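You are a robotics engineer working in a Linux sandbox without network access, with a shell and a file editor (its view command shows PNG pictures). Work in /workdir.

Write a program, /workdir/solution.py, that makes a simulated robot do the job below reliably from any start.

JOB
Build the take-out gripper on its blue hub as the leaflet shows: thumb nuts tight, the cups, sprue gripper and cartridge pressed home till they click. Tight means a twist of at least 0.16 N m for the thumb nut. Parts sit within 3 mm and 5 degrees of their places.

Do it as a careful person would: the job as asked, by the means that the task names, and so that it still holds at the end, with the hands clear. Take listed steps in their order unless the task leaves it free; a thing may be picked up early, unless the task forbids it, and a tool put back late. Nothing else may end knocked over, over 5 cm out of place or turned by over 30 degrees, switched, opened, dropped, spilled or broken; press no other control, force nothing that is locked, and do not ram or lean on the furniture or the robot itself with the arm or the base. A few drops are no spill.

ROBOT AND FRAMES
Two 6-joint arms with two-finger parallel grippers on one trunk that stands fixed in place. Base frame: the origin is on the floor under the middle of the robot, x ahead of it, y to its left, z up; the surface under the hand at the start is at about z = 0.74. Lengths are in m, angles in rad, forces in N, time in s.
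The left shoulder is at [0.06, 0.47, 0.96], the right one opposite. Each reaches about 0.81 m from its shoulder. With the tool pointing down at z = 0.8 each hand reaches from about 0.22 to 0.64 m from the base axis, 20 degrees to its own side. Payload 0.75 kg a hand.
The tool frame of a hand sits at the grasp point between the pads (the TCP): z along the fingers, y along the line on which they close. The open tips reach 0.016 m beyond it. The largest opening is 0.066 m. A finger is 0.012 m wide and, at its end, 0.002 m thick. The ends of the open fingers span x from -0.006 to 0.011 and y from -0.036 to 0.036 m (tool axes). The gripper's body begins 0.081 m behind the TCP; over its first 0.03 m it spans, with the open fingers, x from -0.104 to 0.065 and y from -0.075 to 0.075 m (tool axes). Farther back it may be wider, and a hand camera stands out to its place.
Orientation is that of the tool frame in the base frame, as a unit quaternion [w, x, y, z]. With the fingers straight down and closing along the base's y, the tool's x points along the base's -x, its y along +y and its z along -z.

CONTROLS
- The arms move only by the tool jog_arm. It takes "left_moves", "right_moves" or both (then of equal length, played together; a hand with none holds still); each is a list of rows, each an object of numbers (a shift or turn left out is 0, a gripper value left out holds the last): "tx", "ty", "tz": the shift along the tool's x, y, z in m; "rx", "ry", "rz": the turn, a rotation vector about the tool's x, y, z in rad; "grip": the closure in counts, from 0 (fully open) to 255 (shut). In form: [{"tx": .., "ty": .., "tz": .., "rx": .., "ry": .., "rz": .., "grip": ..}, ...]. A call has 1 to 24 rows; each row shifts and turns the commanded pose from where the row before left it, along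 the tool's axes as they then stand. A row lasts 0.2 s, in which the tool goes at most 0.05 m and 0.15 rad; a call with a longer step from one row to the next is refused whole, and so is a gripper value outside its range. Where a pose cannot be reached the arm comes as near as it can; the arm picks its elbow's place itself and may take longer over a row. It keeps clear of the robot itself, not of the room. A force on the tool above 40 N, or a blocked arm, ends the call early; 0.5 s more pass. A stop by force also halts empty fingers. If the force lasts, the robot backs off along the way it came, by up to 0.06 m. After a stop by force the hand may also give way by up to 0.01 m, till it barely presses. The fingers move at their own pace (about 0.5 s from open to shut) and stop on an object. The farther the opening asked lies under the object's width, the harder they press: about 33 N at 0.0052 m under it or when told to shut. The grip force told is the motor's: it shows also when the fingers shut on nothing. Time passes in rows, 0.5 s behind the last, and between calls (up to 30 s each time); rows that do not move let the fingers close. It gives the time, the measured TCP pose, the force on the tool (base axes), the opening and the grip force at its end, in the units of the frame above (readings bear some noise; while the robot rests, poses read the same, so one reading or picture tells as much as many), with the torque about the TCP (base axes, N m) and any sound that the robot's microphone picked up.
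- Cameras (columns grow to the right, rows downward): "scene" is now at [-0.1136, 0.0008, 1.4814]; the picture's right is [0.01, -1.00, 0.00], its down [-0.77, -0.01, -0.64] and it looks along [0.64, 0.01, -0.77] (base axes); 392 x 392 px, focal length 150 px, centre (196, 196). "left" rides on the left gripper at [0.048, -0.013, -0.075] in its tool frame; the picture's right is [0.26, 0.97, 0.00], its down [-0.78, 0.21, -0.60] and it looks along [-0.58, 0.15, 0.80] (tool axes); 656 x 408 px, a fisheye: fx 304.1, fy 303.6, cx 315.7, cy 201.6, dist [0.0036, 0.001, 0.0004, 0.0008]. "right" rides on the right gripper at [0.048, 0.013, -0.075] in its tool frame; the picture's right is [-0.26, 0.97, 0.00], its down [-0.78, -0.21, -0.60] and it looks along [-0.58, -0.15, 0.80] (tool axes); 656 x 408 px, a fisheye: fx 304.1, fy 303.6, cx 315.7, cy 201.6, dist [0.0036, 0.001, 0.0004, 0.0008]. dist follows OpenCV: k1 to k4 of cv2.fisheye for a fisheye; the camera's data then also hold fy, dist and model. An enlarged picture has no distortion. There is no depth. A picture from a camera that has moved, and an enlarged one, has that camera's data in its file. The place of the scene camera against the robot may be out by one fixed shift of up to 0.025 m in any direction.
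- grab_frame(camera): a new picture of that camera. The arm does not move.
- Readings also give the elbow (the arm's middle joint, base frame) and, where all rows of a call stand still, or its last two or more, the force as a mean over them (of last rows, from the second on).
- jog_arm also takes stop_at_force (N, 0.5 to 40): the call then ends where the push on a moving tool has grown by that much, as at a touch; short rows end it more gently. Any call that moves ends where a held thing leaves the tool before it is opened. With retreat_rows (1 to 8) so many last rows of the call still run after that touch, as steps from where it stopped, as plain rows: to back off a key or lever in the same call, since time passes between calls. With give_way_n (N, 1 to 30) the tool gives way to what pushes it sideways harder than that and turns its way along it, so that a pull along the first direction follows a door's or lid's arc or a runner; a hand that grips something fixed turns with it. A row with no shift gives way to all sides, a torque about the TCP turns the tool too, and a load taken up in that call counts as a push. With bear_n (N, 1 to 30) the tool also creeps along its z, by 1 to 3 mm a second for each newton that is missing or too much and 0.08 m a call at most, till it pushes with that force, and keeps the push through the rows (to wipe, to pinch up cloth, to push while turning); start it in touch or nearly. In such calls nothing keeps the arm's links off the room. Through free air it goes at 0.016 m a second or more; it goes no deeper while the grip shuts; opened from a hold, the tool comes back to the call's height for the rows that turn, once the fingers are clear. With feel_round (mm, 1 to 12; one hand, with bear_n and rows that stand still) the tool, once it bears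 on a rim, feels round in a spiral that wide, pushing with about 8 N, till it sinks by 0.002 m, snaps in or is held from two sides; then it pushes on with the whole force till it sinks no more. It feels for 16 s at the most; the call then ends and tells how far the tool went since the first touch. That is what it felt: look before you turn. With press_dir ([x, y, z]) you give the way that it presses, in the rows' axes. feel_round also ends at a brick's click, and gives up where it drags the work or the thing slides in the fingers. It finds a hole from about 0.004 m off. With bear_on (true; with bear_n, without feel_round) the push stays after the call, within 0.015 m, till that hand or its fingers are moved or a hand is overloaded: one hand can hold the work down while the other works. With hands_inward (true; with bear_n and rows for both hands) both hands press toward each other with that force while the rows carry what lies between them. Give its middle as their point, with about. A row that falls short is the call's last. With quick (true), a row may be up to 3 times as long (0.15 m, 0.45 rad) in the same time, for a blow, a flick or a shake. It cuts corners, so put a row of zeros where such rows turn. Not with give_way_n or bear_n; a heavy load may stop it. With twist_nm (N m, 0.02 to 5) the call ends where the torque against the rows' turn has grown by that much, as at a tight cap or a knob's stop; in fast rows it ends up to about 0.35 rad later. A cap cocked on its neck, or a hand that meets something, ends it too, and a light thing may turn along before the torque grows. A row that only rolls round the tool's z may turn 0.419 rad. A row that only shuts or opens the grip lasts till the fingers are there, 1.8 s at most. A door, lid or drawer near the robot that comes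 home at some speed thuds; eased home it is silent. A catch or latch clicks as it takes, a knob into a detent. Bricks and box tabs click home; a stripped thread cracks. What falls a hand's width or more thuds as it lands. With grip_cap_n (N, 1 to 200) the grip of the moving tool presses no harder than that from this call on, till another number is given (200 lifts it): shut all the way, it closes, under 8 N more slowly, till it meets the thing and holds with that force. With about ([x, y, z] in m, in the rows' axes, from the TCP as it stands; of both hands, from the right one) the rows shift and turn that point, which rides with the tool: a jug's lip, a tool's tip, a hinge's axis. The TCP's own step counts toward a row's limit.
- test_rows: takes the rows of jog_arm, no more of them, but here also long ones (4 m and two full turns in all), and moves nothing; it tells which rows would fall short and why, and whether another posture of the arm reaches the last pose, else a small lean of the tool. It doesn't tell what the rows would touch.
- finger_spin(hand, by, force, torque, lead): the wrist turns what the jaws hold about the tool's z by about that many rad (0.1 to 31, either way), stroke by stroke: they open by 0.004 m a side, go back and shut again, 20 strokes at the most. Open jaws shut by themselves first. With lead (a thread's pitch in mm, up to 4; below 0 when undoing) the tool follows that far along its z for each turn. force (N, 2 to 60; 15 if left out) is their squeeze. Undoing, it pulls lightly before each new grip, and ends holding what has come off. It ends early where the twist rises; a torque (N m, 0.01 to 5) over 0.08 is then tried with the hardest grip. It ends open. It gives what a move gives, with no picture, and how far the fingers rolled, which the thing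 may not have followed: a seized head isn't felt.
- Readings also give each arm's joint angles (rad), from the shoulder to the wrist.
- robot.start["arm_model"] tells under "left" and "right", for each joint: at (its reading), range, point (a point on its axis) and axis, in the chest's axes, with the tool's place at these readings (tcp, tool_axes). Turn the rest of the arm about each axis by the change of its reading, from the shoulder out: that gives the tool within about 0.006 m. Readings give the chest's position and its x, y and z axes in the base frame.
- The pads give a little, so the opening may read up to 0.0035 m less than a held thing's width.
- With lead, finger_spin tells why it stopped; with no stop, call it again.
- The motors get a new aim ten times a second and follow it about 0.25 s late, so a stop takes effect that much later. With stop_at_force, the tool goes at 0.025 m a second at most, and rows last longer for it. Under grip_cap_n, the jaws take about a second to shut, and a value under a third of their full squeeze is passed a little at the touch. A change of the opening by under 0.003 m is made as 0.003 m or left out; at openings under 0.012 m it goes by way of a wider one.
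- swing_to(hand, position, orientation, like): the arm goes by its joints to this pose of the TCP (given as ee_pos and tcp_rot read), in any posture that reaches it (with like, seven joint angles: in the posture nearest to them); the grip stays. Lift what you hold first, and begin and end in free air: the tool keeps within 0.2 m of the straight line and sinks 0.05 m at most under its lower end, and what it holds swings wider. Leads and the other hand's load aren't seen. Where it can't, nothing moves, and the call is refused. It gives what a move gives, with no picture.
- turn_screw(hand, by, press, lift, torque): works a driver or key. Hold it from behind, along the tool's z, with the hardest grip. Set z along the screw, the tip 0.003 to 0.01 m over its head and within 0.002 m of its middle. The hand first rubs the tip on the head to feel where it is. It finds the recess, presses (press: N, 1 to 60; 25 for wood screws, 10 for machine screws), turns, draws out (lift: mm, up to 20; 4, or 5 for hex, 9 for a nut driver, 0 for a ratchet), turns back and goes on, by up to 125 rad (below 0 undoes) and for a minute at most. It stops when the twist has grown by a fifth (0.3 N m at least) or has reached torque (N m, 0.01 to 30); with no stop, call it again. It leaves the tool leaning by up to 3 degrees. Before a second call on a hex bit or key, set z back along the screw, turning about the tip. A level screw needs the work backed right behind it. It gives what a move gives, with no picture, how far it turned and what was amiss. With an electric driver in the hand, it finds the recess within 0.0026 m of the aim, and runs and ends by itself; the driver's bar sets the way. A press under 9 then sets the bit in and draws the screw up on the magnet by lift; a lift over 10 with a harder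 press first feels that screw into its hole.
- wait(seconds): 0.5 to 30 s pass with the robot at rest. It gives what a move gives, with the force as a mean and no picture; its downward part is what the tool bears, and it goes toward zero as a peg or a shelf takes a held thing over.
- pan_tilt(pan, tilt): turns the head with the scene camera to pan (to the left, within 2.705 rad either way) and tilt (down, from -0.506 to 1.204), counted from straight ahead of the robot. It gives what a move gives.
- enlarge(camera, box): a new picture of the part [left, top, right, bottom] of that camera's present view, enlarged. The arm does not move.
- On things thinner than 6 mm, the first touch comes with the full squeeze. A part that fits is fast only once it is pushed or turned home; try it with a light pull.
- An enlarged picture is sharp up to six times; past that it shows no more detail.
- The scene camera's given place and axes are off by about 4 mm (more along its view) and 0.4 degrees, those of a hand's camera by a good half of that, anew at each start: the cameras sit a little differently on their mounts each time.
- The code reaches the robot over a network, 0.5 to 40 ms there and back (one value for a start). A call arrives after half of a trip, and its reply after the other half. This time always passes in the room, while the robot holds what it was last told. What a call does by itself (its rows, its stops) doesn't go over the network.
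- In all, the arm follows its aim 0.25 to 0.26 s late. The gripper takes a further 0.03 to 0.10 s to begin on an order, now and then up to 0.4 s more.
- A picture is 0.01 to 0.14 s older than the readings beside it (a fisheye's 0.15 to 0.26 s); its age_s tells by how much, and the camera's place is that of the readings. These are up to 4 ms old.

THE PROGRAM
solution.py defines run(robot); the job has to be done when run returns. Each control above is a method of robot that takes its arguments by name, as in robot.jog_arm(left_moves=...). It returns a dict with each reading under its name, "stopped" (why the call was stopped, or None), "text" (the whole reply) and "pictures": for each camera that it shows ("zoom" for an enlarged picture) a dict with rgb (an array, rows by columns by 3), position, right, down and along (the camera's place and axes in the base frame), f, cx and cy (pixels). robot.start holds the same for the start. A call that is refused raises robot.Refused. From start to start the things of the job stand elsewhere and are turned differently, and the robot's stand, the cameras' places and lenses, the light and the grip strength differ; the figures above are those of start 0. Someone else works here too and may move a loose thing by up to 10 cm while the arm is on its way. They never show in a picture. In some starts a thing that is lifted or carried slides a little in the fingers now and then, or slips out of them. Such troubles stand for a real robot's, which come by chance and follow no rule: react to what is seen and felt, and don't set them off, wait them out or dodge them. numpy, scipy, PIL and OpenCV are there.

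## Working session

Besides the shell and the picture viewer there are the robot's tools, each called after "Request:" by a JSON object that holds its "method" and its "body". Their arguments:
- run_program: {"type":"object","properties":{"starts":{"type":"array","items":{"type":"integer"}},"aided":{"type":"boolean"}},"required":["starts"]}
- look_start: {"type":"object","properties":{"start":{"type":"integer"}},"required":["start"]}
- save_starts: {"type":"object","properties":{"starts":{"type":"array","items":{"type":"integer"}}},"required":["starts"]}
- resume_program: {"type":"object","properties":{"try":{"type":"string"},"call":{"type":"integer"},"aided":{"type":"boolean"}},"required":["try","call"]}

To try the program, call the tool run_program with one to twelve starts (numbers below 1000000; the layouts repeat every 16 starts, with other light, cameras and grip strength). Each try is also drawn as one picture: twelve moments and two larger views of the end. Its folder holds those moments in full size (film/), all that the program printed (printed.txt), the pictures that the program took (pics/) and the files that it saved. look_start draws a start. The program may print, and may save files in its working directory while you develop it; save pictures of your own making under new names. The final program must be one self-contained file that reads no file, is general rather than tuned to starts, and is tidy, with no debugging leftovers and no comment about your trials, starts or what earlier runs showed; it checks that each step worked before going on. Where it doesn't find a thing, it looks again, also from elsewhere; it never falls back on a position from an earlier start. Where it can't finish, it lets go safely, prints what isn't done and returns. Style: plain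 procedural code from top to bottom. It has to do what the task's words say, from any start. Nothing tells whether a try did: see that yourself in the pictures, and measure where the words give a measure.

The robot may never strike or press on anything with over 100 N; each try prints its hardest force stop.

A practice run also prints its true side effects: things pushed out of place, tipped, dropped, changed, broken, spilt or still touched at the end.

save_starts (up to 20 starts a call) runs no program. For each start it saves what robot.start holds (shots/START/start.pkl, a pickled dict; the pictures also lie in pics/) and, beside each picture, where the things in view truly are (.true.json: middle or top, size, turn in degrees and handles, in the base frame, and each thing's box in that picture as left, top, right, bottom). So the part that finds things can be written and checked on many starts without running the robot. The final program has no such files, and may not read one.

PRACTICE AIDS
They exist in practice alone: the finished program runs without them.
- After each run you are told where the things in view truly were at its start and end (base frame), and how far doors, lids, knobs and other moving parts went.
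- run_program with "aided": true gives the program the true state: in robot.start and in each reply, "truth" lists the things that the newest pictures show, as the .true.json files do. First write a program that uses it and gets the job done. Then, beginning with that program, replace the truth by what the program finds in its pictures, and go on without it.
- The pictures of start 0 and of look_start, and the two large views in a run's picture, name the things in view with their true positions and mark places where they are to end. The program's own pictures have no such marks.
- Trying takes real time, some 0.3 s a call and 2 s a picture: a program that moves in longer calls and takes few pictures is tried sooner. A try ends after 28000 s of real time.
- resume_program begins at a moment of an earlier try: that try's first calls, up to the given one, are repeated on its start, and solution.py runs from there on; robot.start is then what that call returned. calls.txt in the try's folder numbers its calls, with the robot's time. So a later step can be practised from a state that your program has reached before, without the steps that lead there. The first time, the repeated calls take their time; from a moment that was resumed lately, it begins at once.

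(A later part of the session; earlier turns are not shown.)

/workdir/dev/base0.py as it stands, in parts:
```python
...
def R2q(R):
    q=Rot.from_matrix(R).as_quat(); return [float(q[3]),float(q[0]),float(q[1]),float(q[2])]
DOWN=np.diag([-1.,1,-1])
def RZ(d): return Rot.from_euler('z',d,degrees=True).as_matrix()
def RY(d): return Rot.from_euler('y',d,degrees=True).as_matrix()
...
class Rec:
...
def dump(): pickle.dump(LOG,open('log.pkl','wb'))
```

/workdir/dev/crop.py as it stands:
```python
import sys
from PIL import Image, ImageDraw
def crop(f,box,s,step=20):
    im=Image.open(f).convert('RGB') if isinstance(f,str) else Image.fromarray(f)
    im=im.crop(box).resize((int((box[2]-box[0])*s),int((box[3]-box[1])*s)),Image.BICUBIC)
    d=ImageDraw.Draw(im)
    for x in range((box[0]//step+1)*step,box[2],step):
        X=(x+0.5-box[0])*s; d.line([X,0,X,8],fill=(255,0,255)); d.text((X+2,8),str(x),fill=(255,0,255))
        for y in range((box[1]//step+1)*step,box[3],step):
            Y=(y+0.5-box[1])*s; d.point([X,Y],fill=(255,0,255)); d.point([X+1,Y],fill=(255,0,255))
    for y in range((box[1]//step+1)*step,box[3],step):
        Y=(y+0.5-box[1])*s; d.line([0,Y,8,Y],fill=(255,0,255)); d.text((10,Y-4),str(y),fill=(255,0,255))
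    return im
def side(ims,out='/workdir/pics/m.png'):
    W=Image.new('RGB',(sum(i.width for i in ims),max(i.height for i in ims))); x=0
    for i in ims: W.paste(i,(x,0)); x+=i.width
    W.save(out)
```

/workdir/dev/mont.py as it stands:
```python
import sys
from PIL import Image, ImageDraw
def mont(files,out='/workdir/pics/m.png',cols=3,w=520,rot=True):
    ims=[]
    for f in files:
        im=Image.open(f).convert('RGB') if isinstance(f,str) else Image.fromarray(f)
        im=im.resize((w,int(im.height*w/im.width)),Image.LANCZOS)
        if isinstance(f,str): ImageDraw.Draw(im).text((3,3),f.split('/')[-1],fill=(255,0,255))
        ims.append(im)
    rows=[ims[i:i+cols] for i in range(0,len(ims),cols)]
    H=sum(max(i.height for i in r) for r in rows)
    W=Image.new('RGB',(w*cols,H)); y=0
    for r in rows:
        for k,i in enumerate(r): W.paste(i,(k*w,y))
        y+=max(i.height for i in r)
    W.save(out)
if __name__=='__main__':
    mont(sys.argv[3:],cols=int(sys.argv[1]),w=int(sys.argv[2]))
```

View /workdir/pics/m.png

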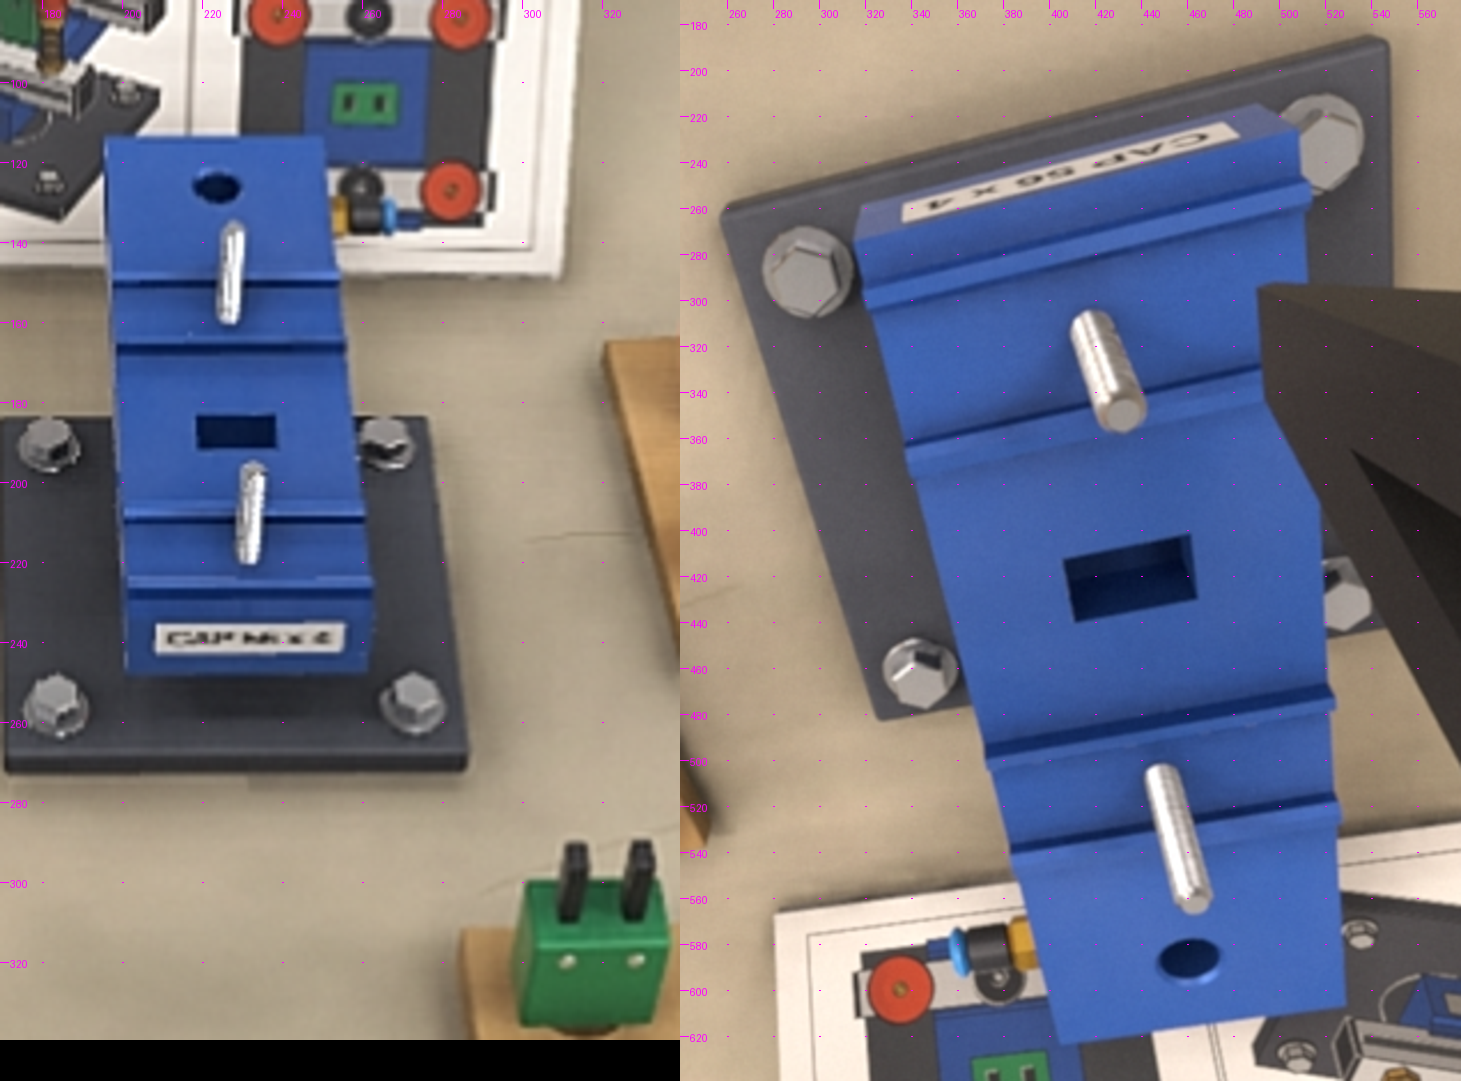

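```bash
cd /workdir; P=runs/004_start0/pics; python3 -c "
import sys; sys.path.insert(0,'dev')
from crop import *
side([crop('$P/016_zoom.png',(150,210,530,560),2.6),crop('$P/020_zoom.png',(130,60,530,440),2.2)])
"
```

```text
(no output)
```

View /workdir/pics/m.png

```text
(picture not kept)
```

```bash
cd /workdir; cat > dev/ba0.py <<'EOF'
import json, numpy as np
from scipy.optimize import least_squares
from scipy.spatial.transform import Rotation as Rot
np.set_printoptions(precision=4,suppress=True,linewidth=160)
P='runs/004_start0/pics/'
def cam(f):
    c=json.load(open(f)); return np.array([c['right'],c['down'],c['along']]).T,np.array(c['position']),c['f'],c['cx'],c['cy']
# calibrate scene shift with 006_zoom of run 003
R,p,f,cx,cy=cam('runs/003_start0/pics/006_zoom.json')
known=[((0.513,-0.211,0.777),(1340,396)),((0.518,-0.275,0.777),(1419,392)),((0.577,-0.207,0.777),(1321,337)),((0.581,-0.271,0.777),(1396,333)),((0.424,0.143,0.755),(886,508)),((0.487,0.082,0.755),(973,440)),((0.547,0.144,0.76),(901,379)),((0.592,0.13,0.76),(922,339)),((0.376,-0.21,0.796),(1379,525))]
def proj(X,R,p,f,cx,cy):
    q=(np.asarray(X)-p)@R; return np.array([cx+f*q[0]/q[2],cy+f*q[1]/q[2]])
def res(v):
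    R2=Rot.from_rotvec(v[3:]).as_matrix()@R
    return np.concatenate([proj(X,R2,p+v[:3],f,cx,cy)-(np.array([u-784,w])/2-0.5) for X,(u,w) in known]+[v[3:]/0.007])
s=least_squares(res,np.zeros(6)); print(s.x,np.abs(s.fun).max()); sv=s.x
names=dict(xn=-0.06,xf=0.11,w=0.03,h=0.02,rx=0.006,ry=0.01,xh=0.09,s1=-0.04,s2=0.04,sh=0.035,px=0.06,py=0.06,pz=-0.06,pxo=0.0)
def pts(d):
    g=d
    o={}
    for sy,n in((1,'+'),(-1,'-')):
        o['nt'+n]=(g['xn'],sy*g['w'],0);o['nb'+n]=(g['xn'],sy*g['w'],-g['h']);o['ft'+n]=(g['xf'],sy*g['w'],0)
        o['rn'+n]=(-g['rx'],sy*g['ry'],0);o['rf'+n]=(g['rx'],sy*g['ry'],0)
        o['pn'+n]=(g['pxo']-g['px'],sy*g['py'],g['pz']);o['pf'+n]=(g['pxo']+g['px'],sy*g['py'],g['pz'])
    o['hole']=(g['xh'],0,0);o['s1']=(g['s1'],0,g['sh']);o['s2']=(g['s2'],0,g['sh'])
    return o
obs={'011':({'nt-':(853,238),'nt+':(1300,130),'nb-':(862,206),'nb+':(1258,104),'ft-':(1060,1044),'ft+':(1346,1005),'rn-':(1063,559),'rn+':(1190,534),'rf+':(1197,598),'rf-':(1074,622),'hole':(1190,960),'s1':(1124,414),'s2':(1196,899),'pn-':(721,217),'pn+':(1389,45),'pf-':(878,720)},680,240,170,2.3),
'016':({'rf-':(510,564),'rn-':(583,546),'rn+':(606,642),'rf+':(538,659),'nt+':(937,655),'nb-':(875,296),'s1':(866,656),'s2':(313,785),'pf-':(139,247),'pn-':(786,68)},0,150,210,2.6),
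'020':({'rf-':(1539,713),'rn-':(1597,684),'rn+':(1637,726),'rf+':(1584,753),'nb-':(1830,362),'pf-':(1122,487),'pn-':(1690,80)},988,130,60,2.2),
'004':({'ft+':(105,138),'ft-':(324,135),'nb+':(126,672),'nb-':(368,669),'rf+':(196,416),'rf-':(276,415),'rn-':(277,447),'rn+':(198,448),'hole':(217,187),'s2':(234,226),'s1':(253,467),'pf-':(428,416),'pn-':(467,755),'pn+':(5,758)},0,170,80,4)}
keys=list(names)
def res(v):
    d=dict(zip(keys,v[:len(keys)])); o=pts(d); hub=v[len(keys):len(keys)+4]; Rh=Rot.from_euler('z',hub[3]).as_matrix(); out=[]
    for i,(k,(ob,ox,bx,by,sc)) in enumerate(obs.items()):
        R,p,f,cx,cy=cam(P+k+'_zoom.json'); e=v[len(keys)+4+6*i:][:6] if k!='004' else sv
        R2=Rot.from_rotvec(e[3:]).as_matrix()@R
        for n,(u,w) in ob.items(): out+=list(proj(Rh@o[n]+hub[:3],R2,p+e[:3],f,cx,cy)-[(u-ox)/sc+bx-.5,w/sc+by-.5])
    out.append((hub[2]+d['pz']-0.75)*1000)
    return np.array(out)
s=least_squares(res,np.r_[list(names.values()),0.5,-0.08,0.81,0,np.zeros(18)])
print({k:round(x*1000,1) for k,x in zip(keys,s.x)}); print(s.x[len(keys):][:4]); e=s.x[len(keys)+4:].reshape(-1,6); print(e[:,:3]*1000,np.degrees(e[:,3:])); print(np.round(s.fun,1))
EOF
python3 dev/ba0.py
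```

```text
[-0.0062  0.0104 -0.0048 -0.0005 -0.0034 -0.0038] 1.1984339046522337
{'xn': np.float64(-62.3), 'xf': np.float64(111.6), 'w': np.float64(30.2), 'h': np.float64(21.4), 'rx': np.float64(6.1), 'ry': np.float64(10.1), 'xh': np.float64(91.3), 's1': np.float64(-41.7), 's2': np.float64(42.1), 'sh': np.float64(31.7), 'px': np.float64(59.3), 'py': np.float64(59.6), 'pz': np.float64(-56.9), 'pxo': np.float64(-0.6)}
[ 0.5155 -0.0643  0.8069  0.0029]
[[ 4.7111 -5.6295  9.9301]
 [ 7.4965 -3.1024  6.1524]
 [ 4.1005 -6.9986  3.6768]] [[0.5619 2.8548 0.8427]
 [0.3249 2.8025 1.2382]
 [1.6727 1.5759 0.6572]]
[ 0.9  0.9 -0.7 -0.4  0.1  0.   0.7  0.3 -0.2  0.  -0.1 -0.   0.1 -0.  -0.2 -0.2  0.2 -0.1  0.4 -0.3 -0.  -0.  -0.2 -0.2 -0.6  0.7 -0.  -0.5 -0.5 -0.7 -0.
  0.5  0.4 -0.2 -0.  -0.1 -0.1  0.4 -0.3  0.2  0.   0.7  0.1 -0.3 -0.4 -0.3  0.5  0.2  0.2 -0.3 -0.4 -0.2 -0.1 -0.1 -0.3  0.1  0.3  0.3 -0.3 -0.4  0.6 -0.2
 -0.   0.  -0.3  0.3 -0.2 -0.3 -0.3  0.3 -0.4  0.3 -0.1  0.9 -0.  -0.5 -0.3 -0.3  0.3  0.3  0.1  0.1  0.1 -0.1  0.2  0.2  0.4  0.  -0.3  0.3  0.6 -0.5 -0.2
 -0.8  0. ]
```

```bash
cd /workdir
cat > dev/hubpos.py <<'EOF'
import json, numpy as np, pickle, cv2
from scipy.optimize import least_squares
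np.set_printoptions(precision=3,suppress=True,linewidth=160)
for s in range(16):
    d=pickle.load(open(f'shots/{s}/start.pkl','rb')); c=d['pictures']['scene']; rgb=c['rgb'].astype(float)
    T=json.load(open(f'shots/{s}/pics/000_scene.true.json'))['things']
    R=np.array([c['right'],c['down'],c['along']]).T
    v,u=np.mgrid[0:392,0:392]; ray=np.stack([(u-c['cx'])/c['f'],(v-c['cy'])/c['f'],np.ones_like(u)],-1)@R.T
    def onz(z): return c['position']+ray*((z-c['position'][2])/ray[...,2])[...,None]
    r,g,b=rgb.transpose(2,0,1)
    X=onz(0.785); m=(g>r*1.4)&(g>b*1.15)&(X[...,0]<0.5)&(X[...,0]>0.25)&(np.abs(X[...,1]+0.2)<0.15)
    sp=[t for t in T if t['name']=='sprue gripper'][0]['centre']
    X=onz(0.776); sh=np.array(sp)-X[m].mean(0)
    X=onz(0.80); m=(b>r*1.5)&(b>g*1.25)&(X[...,0]<0.68)&(X[...,0]>0.35)&(np.abs(X[...,1]+0.08)<0.12)
    n,lab,st,_=cv2.connectedComponentsWithStats(m.astype(np.uint8)); m=lab==1+np.argmax(st[1:,4])
    P=X[m][:,:2]+sh[:2]; c0=P.mean(0); w,V=np.linalg.eigh(np.cov(P.T)); a=V[:,1]*np.sign(V[0,1])
    o=c0-0.02*a
    S=np.array([0.06,-0.47])
    print(s,'shift',sh[:2],'hub',o,'yaw %.0f'%np.degrees(np.arctan2(a[1],a[0])),'dist near/far/cart/cup',np.array([np.linalg.norm(o+k*a+l*np.array([-a[1],a[0]])-S) for k,l in((-0.042,0),(0.042,0),(0.092,0),(0.042,0.05))]))
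EOF
python3 dev/hubpos.py
```

```text
0 shift [-0.013  0.007] hub [ 0.523 -0.064] yaw -6 dist near/far/cart/cup [0.588 0.645 0.681 0.681]
1 shift [-0.012 -0.013] hub [ 0.513 -0.063] yaw -2 dist near/far/cart/cup [0.58  0.64  0.679 0.674]
2 shift [0.007 0.001] hub [ 0.507 -0.063] yaw -1 dist near/far/cart/cup [0.574 0.636 0.675 0.669]
3 shift [-0.013  0.003] hub [ 0.527 -0.066] yaw -8 dist near/far/cart/cup [0.591 0.646 0.682 0.683]
4 shift [-0.     0.004] hub [ 0.52  -0.062] yaw 0 dist near/far/cart/cup [0.584 0.647 0.687 0.679]
5 shift [-0.002 -0.02 ] hub [ 0.51  -0.063] yaw -0 dist near/far/cart/cup [0.576 0.638 0.677 0.671]
6 shift [-0.005  0.006] hub [ 0.51  -0.062] yaw -0 dist near/far/cart/cup [0.577 0.639 0.678 0.672]
7 shift [0.002 0.009] hub [ 0.514 -0.061] yaw 0 dist near/far/cart/cup [0.58  0.643 0.683 0.676]
8 shift [-0.026 -0.014] hub [ 0.513 -0.062] yaw -0 dist near/far/cart/cup [0.58  0.642 0.681 0.675]
9 shift [-0.02  -0.002] hub [ 0.507 -0.065] yaw -0 dist near/far/cart/cup [0.573 0.635 0.674 0.668]
10 shift [-0.021  0.004] hub [ 0.516 -0.064] yaw 0 dist near/far/cart/cup [0.579 0.642 0.682 0.675]
11 shift [-0.002  0.016] hub [ 0.505 -0.061] yaw 0 dist near/far/cart/cup [0.574 0.636 0.675 0.669]
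12 shift [-0.021  0.006] hub [ 0.512 -0.064] yaw 1 dist near/far/cart/cup [0.577 0.64  0.68  0.673]
13 shift [0.004 0.001] hub [ 0.522 -0.06 ] yaw -1 dist near/far/cart/cup [0.587 0.649 0.689 0.683]
14 shift [-0.015 -0.014] hub [ 0.523 -0.06 ] yaw -5 dist near/far/cart/cup [0.59  0.648 0.685 0.683]
15 shift [-0.001  0.004] hub [ 0.515 -0.062] yaw -1 dist near/far/cart/cup [0.581 0.642 0.681 0.676]
```

```bash
cd /workdir; cat > dev/kin.py <<'EOF'
import numpy as np, pickle
from scipy.spatial.transform import Rotation as Rot
np.set_printoptions(precision=4,suppress=True,linewidth=170)
def q2R(q): return Rot.from_quat([q[1],q[2],q[3],q[0]]).as_matrix()
J6=[0,1,3,4,5,6]
class Arm:
    def __init__(s,start,h):
        m=start['arm_model'][h]; c=np.array(start['chest position'])
        s.at=np.array(m['at'])[J6]; s.pt=np.array(m['point'])[J6]+c; s.ax=np.array(m['axis'])[J6]; s.ax/=np.linalg.norm(s.ax,axis=1)[:,None]
        s.tcp=np.array(m['tcp'])+c; s.R=Rot.from_matrix(np.array(m['tool_axes']).T).as_matrix(); s.rng=np.array(m['range'])[J6]
    def fk(s,q):
        R=np.eye(3); t=np.zeros(3); A=[];P=[]
        for i in range(6):
            A.append(R@s.ax[i]); P.append(R@s.pt[i]+t)
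            Ri=Rot.from_rotvec(s.ax[i]*(q[i]-s.at[i])).as_matrix()
            t=t+R@(s.pt[i]-Ri@s.pt[i]); R=R@Ri
        p=R@s.tcp+t; A=np.array(A);P=np.array(P)
        return p,R@s.R,np.vstack([np.cross(A,p-P).T,A.T])
    def ik(s,p,R,q):
        q=np.array(q,float)
        for i in range(60):
            p0,R0,J=s.fk(q); e=np.r_[p-p0,Rot.from_matrix(R@R0.T).as_rotvec()]
            if np.abs(e).max()<1e-7: break
            dq=np.linalg.solve(J.T@J+1e-6*np.eye(6),J.T@e); q+=dq*min(1,0.2/np.abs(dq).max())
        return q
def replay(log,start):
    arms={h:Arm(start,h) for h in('left','right')}; cmd={}
    for n,k,r in log:
        if n=='swing_to': cmd[k['hand']]=(np.array(k['position']),q2R(k['orientation'])); hs=[k['hand']]
        elif n=='jog_arm':
            hs=[]
            for h in('left','right'):
                if h+'_moves' in k:
                    hs.append(h); p,R=cmd[h]
                    for row in k[h+'_moves']:
                        p=p+R@[row.get(a,0) for a in('tx','ty','tz')]; R=R@Rot.from_rotvec([row.get(a,0) for a in('rx','ry','rz')]).as_matrix()
                    cmd[h]=(p,R)
        elif n!='wait': continue
        for h in hs:
            q0=np.array(r[h+'_joint angles'])[J6]; qc=arms[h].ik(*cmd[h],q0); qm=arms[h].ik(np.array(r[h+'_ee_pos']),q2R(r[h+'_tcp_rot']),q0)
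            yield n,k,r,h,qc,q0,qm,cmd[h],arms[h]
if __name__=='__main__':
    start=pickle.load(open('shots/0/start.pkl','rb')); log=pickle.load(open('runs/004_start0/log.pkl','rb'))
    for n,k,r,h,qc,q0,qm,c,a in replay(log,start):
        if n=='swing_to': continue
        J=a.fk(q0)[2]
        print(n[:4],h[0],np.round((q0-qc)*1000).astype(int),np.round((qm-q0)*1000).astype(int),'dp',np.round((r[h+'_ee_pos']-c[0])*1000,1),'tau',np.round(J.T@np.r_[r[h+'_force'],r[h+'_ft_torque']],2), np.round(qc,2) if n=='wait' else '')
EOF
python3 dev/kin.py
```

```text
wait r [-2  7 21 -4 -2 -4] [1 0 0 0 1 1] dp [ -2.7  -4.6 -10.6] tau [-0.09  0.78  1.8  -0.08  1.44 -0.05] [0.77 0.82 0.82 0.   1.5  0.77]
wait r [ 4 11 18 -1  2 10] [ 0  0 -1 -1  0  0] dp [ -4.5  -0.8 -11.3] tau [0.4  0.88 1.88 0.15 1.65 0.06] [ 0.62  0.86  0.68 -0.    1.6  -0.95]
wait r [ 4 33 -1 -9  8  5] [-1  1 -2 -2  2  2] dp [ -4.2  -0.6 -18.1] tau [-0.4   0.61 -0.99  0.04 -0.82  0.01] [ 0.47  0.47  1.58  0.51  0.76 -1.07]
wait r [ 4  8 18  3  0 -9] [ 0  2 -3  1  1  0] dp [-5.5  0.4 -9.1] tau [-0.38  0.2   1.1  -0.13  0.84 -0.04] [0.46 0.62 1.19 0.   1.34 0.46]
wait r [ 4  7  3  3  0 -9] [ 0  1 -1 -1  2  2] dp [-2.9  1.1 -4.9] tau [ 0.23 -0.77 -0.58  0.07 -0.1  -0.03] [0.46 0.7  1.28 0.   1.16 0.46]
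wait r [-4 28  3  1  1 -9] [ 0  0 -2  0  0 -1] dp [ -0.6  -2.6 -12.1] tau [ 0.31  0.44 -0.99  0.11 -0.85 -0.04] [0.79 0.32 1.68 0.   1.14 0.78]
wait r [ 3 22  3  4 -1 -5] [-1  1 -1  0  1  1] dp [-3.2 -0.7 -9.5] tau [ 0.16  0.1  -1.09  0.15 -0.58  0.02] [ 0.59  0.14  2.12  0.35  0.63 -0.89]
wait l [-4  9 19  2  0 -6] [-2  0  1  0  0 -1] dp [ -2.3   5.5 -10.7] tau [ 0.11  1.23  1.97  0.05  1.36 -0.04] [0.66 0.8  0.85 0.   1.49 0.66]
wait l [ 5 11 17  1 -4  4] [ 0 -1  2  0 -1 -1] dp [ -5.   -0.5 -11.5] tau [0.3  0.34 0.54 0.12 0.46 0.09] [ 0.56  0.96  0.62 -0.    1.56 -1.01]
wait l [-4 35  1 -2  0 -6] [0 0 1 0 0 1] dp [ -3.    5.4 -17.3] tau [-0.23  0.16 -1.33 -0.1  -1.04 -0.03] [ 0.74  0.64  1.44 -0.    1.06 -0.04]
wait l [-4 11 20 -3  2  3] [ 0 -1  1 -1 -2  0] dp [ -2.1   6.3 -14.6] tau [-0.05  0.56  1.52 -0.06  1.09  0.04] [ 0.78  0.79  1.01  0.18  0.85 -0.36]
jog_ l [-4 11 20 -3  0  3] [ 0 -1  0 -1  1  1] dp [ -2.1   6.1 -14.5] tau [0.4  0.48 1.46 0.   1.07 0.01] 
jog_ l [-4 11 18 -3  0  3] [ 0  0  1 -1  1  1] dp [ -2.1   6.  -14.4] tau [ 0.17  0.64  1.46 -0.05  1.01  0.01] 
jog_ l [-4 11 18 -3  0  3] [ 0  0  0 -1  2  1] dp [ -2.    5.9 -14.4] tau [-0.09  0.26  1.13 -0.07  0.86  0.01] 
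jog_ l [-3 17 13 -3 -1  2] [ 0  0  0  0  2 -1] dp [ -1.6   4.9 -16.1] tau [0.11 0.1  0.23 0.03 0.21 0.05] 
jog_ l [-3 23  8 -3 -2  3] [ 0  1 -1  0  3 -1] dp [ -0.9   4.1 -17.8] tau [-0.35  0.02 -0.31 -0.05 -0.3   0.04] 
jog_ l [-2 29  7 -3 -2  3] [-1  0  0  4  0 -4] dp [ -1.    3.6 -20.6] tau [-0.14 -0.45 -1.47  0.09 -1.06  0.04] 
jog_ l [-2 35  7 -4 -3  3] [ 1 -1  0 -1  0  0] dp [ -1.6   3.5 -23.9] tau [-0.74  0.1  -1.34 -0.1  -1.17  0.05] 
jog_ l [-1 40  2 -4 -2  4] [ 0 -1  2  3 -1 -4] dp [ -1.6   3.  -26.2] tau [ 0.   -0.16 -1.56  0.07 -1.24 -0.01] 
jog_ l [-1 39  6 -4 -4  2] [ 0  0 -1  0  0  1] dp [ -1.9   3.2 -26.8] tau [-0.72  0.43 -1.2  -0.09 -1.18  0.04] 
jog_ l [ 0 36  8 -2 -5  1] [ 0 -1  2  1 -2  0] dp [ -2.5   3.1 -25.9] tau [-0.13  0.31 -1.16  0.05 -1.08  0.04] 
jog_ l [ 0 38  4 -2 -3  1] [ 0  1  1  1  0 -1] dp [ -2.3   2.5 -26.2] tau [-0.7  -0.09 -1.65 -0.08 -1.35  0.01] 
jog_ l [ 0 32  8 -2  0  1] [ 0  0  3  2 -3 -1] dp [ -3.    3.5 -24.4] tau [-0.15  0.61  0.06 -0.02 -0.19  0.03] 
jog_ l [-1 26 13 -2  1  0] [ 0  0  2  1 -2 -1] dp [ -3.5   4.3 -22.6] tau [-0.29  0.12 -0.06 -0.05 -0.07  0.02] 
jog_ l [-1 20 18 -2  1  0] [ 0  1  0  1  1 -1] dp [ -3.8   5.1 -20.6] tau [-0.28  0.62  1.12 -0.11  0.68  0.03] 
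jog_ l [-2 15 21 -2  2 -1] [0 0 2 0 0 0] dp [ -4.2   5.6 -18.2] tau [ 0.15  0.3   1.12 -0.03  0.85 -0.01] 
jog_ l [-2 11 15 -3  5 -1] [ 1  0  1 -1 -2  0] dp [ -2.6   4.7 -13.2] tau [-0.27  0.49  1.79 -0.17  1.27 -0.01] 
jog_ l [-3  9 19 -3  5 -1] [ 1 -1  0 -2  1  1] dp [ -3.2   5.9 -13.3] tau [ 0.41  0.33  1.47  0.04  1.12 -0.01] 
jog_ l [-3 10 17 -3  6 -2] [ 0  0  1  1 -1 -2] dp [ -2.9   5.7 -13.8] tau [ 0.18  0.07  1.42 -0.06  1.16 -0.04] 
jog_ l [-4  7 22 -3  5 -2] [ 0 -1  2  2 -2 -3] dp [ -3.2   6.6 -13.7] tau [ 0.22  0.78  1.98 -0.06  1.38 -0.03] 
jog_ l [-5  8 23 -2 -2 -4] [ 0 -1  3  0 -1 -3] dp [ -2.5   6.5 -14.1] tau [-0.11  0.78  2.03 -0.15  1.37 -0.06] 
jog_ l [-5 10 18 -2  2 -5] [ 0 -1  1  0  0  1] dp [ -1.4   6.2 -13.4] tau [ 0.49  1.07  1.98 -0.05  1.3  -0.06] 
jog_ l [-6  5 27 -2 -3 -7] [ 1 -1  5  1 -5  0] dp [ -1.8   7.2 -14.3] tau [ 0.2   0.85  1.88 -0.1   1.27 -0.05] 
jog_ l [-5  8 25 -2 -3 -4] [-1 -1  1  2 -1 -3] dp [ -1.2   7.1 -14.7] tau [-0.15  0.01  1.37 -0.12  1.14 -0.04] 
jog_ l [-6 10 21 -2 -1 -6] [-1 -1  3  1 -2 -1] dp [ -0.8   7.  -15. ] tau [-0.22  0.86  1.87 -0.15  1.27 -0.01] 
jog_ l [-5 10 21 -2  0 -3] [ 0 -1 -1 -2  0  0] dp [ -1.    6.5 -14.3] tau [ 0.12  1.    2.15 -0.1   1.5  -0.04] 
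jog_ l [-4 13 16 -2  3 -3] [-1 -1  4  1 -4 -2] dp [ -1.    6.  -14.8] tau [ 0.13  0.86  2.06 -0.12  1.49 -0.06] 
jog_ l [-5 10 19 -2  1 -3] [-1  0  0  1  0 -3] dp [ -0.7   6.3 -14. ] tau [-0.25  1.05  1.99 -0.12  1.36  0.01] 
jog_ l [-4 18  1 -4  8  1] [ 0  2 -3  0  3 -2] dp [  0.6   4.3 -12.7] tau [-0.7  -0.95 -1.27 -0.16 -0.76 -0.04] 
jog_ l [-4 25  0 -6  7  4] [ 0 -1  3  0 -2 -2] dp [  0.1   4.6 -17.5] tau [-0.02 -0.42 -1.02  0.   -0.72 -0.03] 
jog_ l [-3 32  1 -6  6  7] [ 0  0 -1  0 -1 -1] dp [ -0.4   4.4 -21.5] tau [-0.28 -0.24 -1.34  0.03 -1.07  0.06] 
jog_ l [-2 38  0 -5  6  8] [ 0  0 -1 -1  2  1] dp [ -1.7   4.3 -25.6] tau [-0.32 -0.46 -1.86  0.02 -1.44  0.05] 
jog_ l [-1 41 -1 -5  7  9] [ 0 -2  3 -1 -1  0] dp [ -2.4   4.3 -27.2] tau [-0.13 -0.04 -1.66  0.07 -1.39  0.05] 
jog_ l [ 0 43 -5 -6  9  9] [ 0 -2  3 -1 -1  1] dp [ -2.3   3.8 -26.9] tau [ 0.1   0.25 -1.63  0.13 -1.47  0.03] 
jog_ l [ 0 43 -3 -6  7  8] [ 0 -1  0 -1  0  0] dp [ -2.8   3.3 -26.9] tau [-0.52 -0.74 -1.93 -0.01 -1.34  0.04] 
jog_ l [ 1 40 -1 -6  7  7] [0 1 1 0 2 0] dp [ -3.7   3.4 -27. ] tau [ 0.02  0.01 -1.53  0.11 -1.25  0.05] 
jog_ l [-2 41  2 -4  7  3] [ 0 -2  1 -1 -2  2] dp [ -2.3   4.8 -27. ] tau [-0.48  0.01 -1.47 -0.   -1.23  0.06] 
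jog_ l [-6 42  2 -2  3 -1] [ 0 -2  1 -1 -1  1] dp [ -0.6   6.  -27.3] tau [-0.82  0.02 -1.64 -0.11 -1.35 -0.01] 
jog_ l [-7 42 -2 -2  6 -6] [ 0 -1  3  1 -1  0] dp [  0.3   6.5 -26.9] tau [-0.22 -0.57 -1.97  0.08 -1.41  0.02] 
jog_ l [-7 41  3 -2  3 -7] [ 0 -1  1  2  0 -1] dp [ -0.2   6.5 -27.5] tau [-0.35 -0.05 -1.59  0.01 -1.29 -0.  ] 
jog_ l [-7 39  4  0  3 -7] [ 0  0  2  1 -1 -1] dp [ -0.4   6.6 -27.6] tau [-0.19  0.26 -1.27  0.02 -1.09 -0.02] 
jog_ l [-7 39  2  1  5 -8] [-1  1 -1 -1  0  1] dp [  0.5   6.6 -26.8] tau [-0.32  0.05 -1.63 -0.01 -1.34 -0.03] 
jog_ l [-6 40  3 -1  4 -5] [-1 -1  1  1 -1  0] dp [ -0.3   6.3 -27.3] tau [-0.07 -0.03 -1.6   0.01 -1.27 -0.04] 
jog_ l [-7 43  1 -1  5 -6] [ 0 -1  1  2 -2 -1] dp [  0.1   6.3 -27.6] tau [-0.19  0.42 -1.42  0.03 -1.28 -0.01] 
jog_ l [-3 40  5 -3  3  1] [ 0 -1  1  1 -2 -2] dp [ -2.    5.  -27.6] tau [-0.83 -0.71 -1.81 -0.15 -1.23 -0.03] 
jog_ l [ 1 38  9 -5  0  5] [ 0 -2  2  1 -2 -1] dp [ -3.8   4.  -27.5] tau [ 0.16  0.84 -0.16  0.01 -0.44 -0.01] 
jog_ l [ 5 34 13 -5  3  9] [-1  1  0  1  0 -4] dp [ -6.3   3.5 -27.7] tau [ 0.1   1.24  0.91 -0.06  0.28 -0.01] 
jog_ l [ 7 32 15 -5  2  7] [-1  0  3  2 -2 -1] dp [ -7.9   2.8 -27.3] tau [0.66 0.91 0.91 0.12 0.42 0.05] 
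jog_ l [ 7 30 16 -5  1 10] [ 0  0  1  0 -1 -2] dp [ -7.5   2.3 -25.5] tau [0.22 0.98 1.18 0.   0.58 0.03] 
jog_ l [ 7 28 14 -6  3  9] [-1 -1  4  0 -3  0] dp [ -7.2   2.5 -24. ] tau [-0.04  0.93  1.3  -0.1   0.69  0.02] 
jog_ l [ 7 25 18 -6  1  8] [ 0  2 -2  0  2  1] dp [ -7.7   2.1 -23.8] tau [0.58 0.93 0.94 0.08 0.45 0.  ] 
jog_ l [ 5 23 17 -6  2  9] [ 0  1 -1  0  1 -1] dp [ -6.6   2.6 -21.6] tau [-0.39  0.05  0.9  -0.11  0.69  0.03] 
```

```bash
cd /workdir
cat dev/base0.py > solution.py; cat >> solution.py <<'EOF'
def toolR(az,tilt):
    return RZ(az)@RY(-tilt)@DOWN
CAM={'left':(np.array([0.048,-0.013,-0.075]),np.array([[0.26,0.97,0],[-0.78,0.21,-0.6],[-0.58,0.15,0.8]]).T),'right':(np.array([0.048,0.013,-0.075]),np.array([[-0.26,0.97,0],[-0.78,-0.21,-0.6],[-0.58,-0.15,0.8]]).T)}
def fish(h,p,R,X):
    q=(X-(p+R@CAM[h][0]))@(R@CAM[h][1]); r=np.hypot(q[:,0],q[:,1]); th=np.arctan2(r,q[:,2])
    return np.c_[315.7+304*th*q[:,0]/r,201.6+304*th*q[:,1]/r]
def run(robot):
    robot=Rec(robot)
    rng=np.random.default_rng(int(robot.start['left_ee_pos'][0]*1e4))
    robot.swing_to(hand='left',position=[0.25,0.35,1.05],orientation=R2q(DOWN))
    robot.swing_to(hand='right',position=[0.25,-0.4,1.05],orientation=R2q(DOWN))
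    robot.pan_tilt(pan=0.0,tilt=0.85)
    robot.enlarge(camera='scene',box=[136,136,266,266])
    robot.enlarge(camera='scene',box=[175,165,240,230])
    robot.enlarge(camera='scene',box=[145,165,210,230])
    hub=np.array([[0.513+x,-0.063+y,z] for x in(-0.062,0.112) for y in(-0.03,0.03) for z in (0.785,0.83)]+[[0.513+x,-0.063+y,0.75] for x in(-0.06,0.06) for y in(-0.06,0.06)])
    for h,n in (('right',26),('left',18)):
        sh=np.array([0.06,0.47 if h=='left' else -0.47,0.96]); k=0
        while k<n:
            if h=='right': p=rng.uniform([0.28,-0.33,0.86],[0.60,0.02,0.96])
            else: p=rng.uniform([0.28,-0.04,0.86],[0.60,0.2,0.96])
            if np.linalg.norm(p[:2]-[0.53,-0.063])<0.13 and p[2]<0.89: continue
            az=np.degrees(np.arctan2(*(p-sh)[1::-1]))+rng.uniform(-55,55); tilt=rng.uniform(0,40); R=toolR(az,tilt)
            if np.linalg.norm(p-0.2*R[:,2]-sh)>0.59: continue
            uv=fish(h,p,R,hub); c=uv[:8].mean(0)
            if not(200<c[0]<430 and 50<c[1]<260): continue
            try: r=robot.swing_to(hand=h,position=list(p),orientation=R2q(R))
            except robot.Refused as e: print('refused',p,e); continue
            r=robot.wait(seconds=1)
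            uv=fish(h,np.array(r[h+'_ee_pos']),q2R(r[h+'_tcp_rot']),hub)
            lo=np.maximum(uv.min(0)-20,[140,0]); hi=np.minimum(uv.max(0)+20,[490,360])
            robot.enlarge(camera=h,box=[int(v) for v in (*lo,*hi)])
            k+=1
        robot.swing_to(hand=h,position=[0.25,np.sign(sh[1])*0.38,1.05],orientation=R2q(DOWN))
    dump()
EOF
```

```text
(no output)
```

Request:
{"method": "run_program", "body": {"starts": [0,1,2,3]}}

```text
start 0: the program ran to its end; ended at 152 s after 140 calls; force stops 0; side effects: none; picture: runs/005_start0/film.png
truly, at the start (base frame, m): cup rail middle [0.547, 0.144, 0.771], turned -85.0 degrees; cup rail middle [0.592, 0.13, 0.771], turned -87.0 degrees; thumb nut middle [0.424, 0.143, 0.747], turned -73.0 degrees; suction cup middle [0.513, -0.211, 0.763], turned -86.0 degrees; suction cup middle [0.518, -0.275, 0.763], turned -86.0 degrees; thumb nut middle [0.487, 0.082, 0.747], turned -64.0 degrees; suction cup middle [0.577, -0.207, 0.763], turned -86.0 degrees; suction cup middle [0.581, -0.271, 0.763], turned -86.0 degrees; sprue gripper middle [0.375, -0.142, 0.78], turned -89.0 degrees; vacuum cartridge middle [0.376, -0.21, 0.771], turned -89.0 degrees; parts block middle [0.376, -0.176, 0.749], turned -89.0 degrees; peg board middle [0.547, -0.241, 0.748], turned -86.0 degrees
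truly, at the end (base frame, m): cup rail middle [0.547, 0.144, 0.771], turned -85.0 degrees; cup rail middle [0.592, 0.13, 0.771], turned -87.0 degrees; thumb nut middle [0.424, 0.143, 0.747], turned -73.0 degrees; suction cup middle [0.513, -0.211, 0.763], turned -86.0 degrees; suction cup middle [0.518, -0.275, 0.763], turned -86.0 degrees; thumb nut middle [0.487, 0.082, 0.747], turned -64.0 degrees; suction cup middle [0.577, -0.207, 0.763], turned -86.0 degrees; suction cup middle [0.581, -0.271, 0.763], turned -86.0 degrees; sprue gripper middle [0.375, -0.142, 0.78], turned -89.0 degrees; vacuum cartridge middle [0.376, -0.21, 0.771], turned -89.0 degrees; parts block middle [0.376, -0.176, 0.749], turned -89.0 degrees; scrap tray middle [0.525, 0.44, 0.755], turned -90.0 degrees; filter block middle [0.485, 0.565, 0.749], turned -90.0 degrees; peg board middle [0.547, -0.241, 0.748], turned -86.0 degrees

start 1: the program ran to its end; ended at 145 s after 140 calls; force stops 0; side effects: none; picture: runs/005_start1/film.png
truly, at the start (base frame, m): cup rail middle [0.408, 0.115, 0.771], turned -93.0 degrees; cup rail middle [0.574, 0.17, 0.771], turned -60.0 degrees; thumb nut middle [0.459, 0.183, 0.747], turned -91.0 degrees; suction cup middle [0.498, -0.185, 0.763], turned -86.0 degrees; suction cup middle [0.503, -0.249, 0.763], turned -86.0 degrees; thumb nut middle [0.486, 0.082, 0.747], turned -71.0 degrees; suction cup middle [0.562, -0.18, 0.763], turned -86.0 degrees; suction cup middle [0.567, -0.244, 0.763], turned -86.0 degrees; sprue gripper middle [0.345, -0.186, 0.78], turned -72.0 degrees; vacuum cartridge middle [0.365, -0.251, 0.771], turned -72.0 degrees; parts block middle [0.355, -0.219, 0.749], turned -72.0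 degrees; peg board middle [0.532, -0.215, 0.748], turned -86.0 degrees
truly, at the end (base frame, m): cup rail middle [0.408, 0.115, 0.771], turned -93.0 degrees; cup rail middle [0.574, 0.17, 0.771], turned -60.0 degrees; thumb nut middle [0.459, 0.183, 0.747], turned -91.0 degrees; suction cup middle [0.498, -0.185, 0.763], turned -86.0 degrees; suction cup middle [0.503, -0.249, 0.763], turned -86.0 degrees; thumb nut middle [0.486, 0.082, 0.747], turned -71.0 degrees; suction cup middle [0.562, -0.18, 0.763], turned -86.0 degrees; suction cup middle [0.567, -0.244, 0.763], turned -86.0 degrees; sprue gripper middle [0.345, -0.186, 0.78], turned -72.0 degrees; vacuum cartridge middle [0.365, -0.251, 0.771], turned -72.0 degrees; parts block middle [0.355, -0.219, 0.749], turned -72.0 degrees; scrap tray middle [0.525, 0.44, 0.755], turned -90.0 degrees; filter block middle [0.485, 0.565, 0.749], turned -90.0 degrees; peg board middle [0.532, -0.215, 0.748], turned -86.0 degrees

start 2: the program ran to its end; ended at 145 s after 140 calls; force stops 0; side effects: none; picture: runs/005_start2/film.png
truly, at the start (base frame, m): cup rail middle [0.527, 0.109, 0.771], turned -92.0 degrees; cup rail middle [0.574, 0.119, 0.771], turned -96.0 degrees; thumb nut middle [0.563, 0.216, 0.747], turned -123.0 degrees; suction cup middle [0.529, -0.275, 0.763], turned -89.0 degrees; suction cup middle [0.53, -0.339, 0.763], turned -89.0 degrees; thumb nut middle [0.35, 0.025, 0.747], turned -60.0 degrees; suction cup middle [0.593, -0.274, 0.763], turned -89.0 degrees; suction cup middle [0.594, -0.338, 0.763], turned -89.0 degrees; sprue gripper middle [0.391, -0.199, 0.78], turned -77.0 degrees; vacuum cartridge middle [0.407, -0.265, 0.771], turned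 -77.0 degrees; parts block middle [0.399, -0.232, 0.749], turned -77.0 degrees; peg board middle [0.561, -0.307, 0.748], turned -89.0 degrees
truly, at the end (base frame, m): cup rail middle [0.527, 0.109, 0.771], turned -92.0 degrees; cup rail middle [0.574, 0.119, 0.771], turned -96.0 degrees; thumb nut middle [0.563, 0.216, 0.747], turned -123.0 degrees; suction cup middle [0.529, -0.275, 0.763], turned -89.0 degrees; suction cup middle [0.53, -0.339, 0.763], turned -89.0 degrees; thumb nut middle [0.35, 0.025, 0.747], turned -60.0 degrees; suction cup middle [0.593, -0.274, 0.763], turned -89.0 degrees; suction cup middle [0.594, -0.338, 0.763], turned -89.0 degrees; sprue gripper middle [0.391, -0.199, 0.78], turned -77.0 degrees; vacuum cartridge middle [0.407, -0.265, 0.771], turned -77.0 degrees; parts block middle [0.399, -0.232, 0.749], turned -77.0 degrees; filter middle [0.485, 0.565, 0.771], turned -90.0 degrees; scrap tray middle [0.525, 0.44, 0.755], turned -90.0 degrees; filter block middle [0.485, 0.565, 0.749], turned -90.0 degrees; peg board middle [0.561, -0.307, 0.748], turned -89.0 degrees

start 3: the program ran to its end; ended at 144 s after 140 calls; force stops 0; side effects: none; picture: runs/005_start3/film.png
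truly, at the start (base frame, m): cup rail middle [0.539, 0.147, 0.771], turned -100.0 degrees; cup rail middle [0.591, 0.136, 0.771], turned -96.0 degrees; thumb nut middle [0.383, 0.169, 0.747], turned -113.0 degrees; suction cup middle [0.588, -0.274, 0.763], turned -66.0 degrees; suction cup middle [0.614, -0.332, 0.763], turned -66.0 degrees; thumb nut middle [0.399, -0.003, 0.747], turned -121.0 degrees; suction cup middle [0.646, -0.248, 0.763], turned -66.0 degrees; suction cup middle [0.672, -0.306, 0.763], turned -66.0 degrees; sprue gripper middle [0.424, -0.145, 0.78], turned -74.0 degrees; vacuum cartridge middle [0.443, -0.211, 0.771], turned -74.0 degrees; parts block middle [0.434, -0.178, 0.749], turned -74.0 degrees; peg board middle [0.63, -0.29, 0.748], turned -66.0 degrees
truly, at the end (base frame, m): cup rail middle [0.539, 0.147, 0.771], turned -100.0 degrees; cup rail middle [0.591, 0.136, 0.771], turned -96.0 degrees; thumb nut middle [0.383, 0.169, 0.747], turned -113.0 degrees; suction cup middle [0.588, -0.274, 0.763], turned -66.0 degrees; suction cup middle [0.614, -0.332, 0.763], turned -66.0 degrees; thumb nut middle [0.399, -0.003, 0.747], turned -121.0 degrees; suction cup middle [0.646, -0.248, 0.763], turned -66.0 degrees; suction cup middle [0.672, -0.306, 0.763], turned -66.0 degrees; sprue gripper middle [0.424, -0.145, 0.78], turned -74.0 degrees; vacuum cartridge middle [0.443, -0.211, 0.771], turned -74.0 degrees; parts block middle [0.434, -0.178, 0.749], turned -74.0 degrees; scrap tray middle [0.525, 0.44, 0.755], turned -90.0 degrees; filter block middle [0.485, 0.565, 0.749], turned -90.0 degrees
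```

```bash
cd /workdir; F=""; for s in 0 1 2 3; do L=($(ls runs/005_start$s/pics/*zoom.png)); F="$F ${L[2]} ${L[5]} ${L[12]} ${L[33]} ${L[40]}"; done; python3 dev/mont.py 5 360 $F
```

```text
(no output)
```

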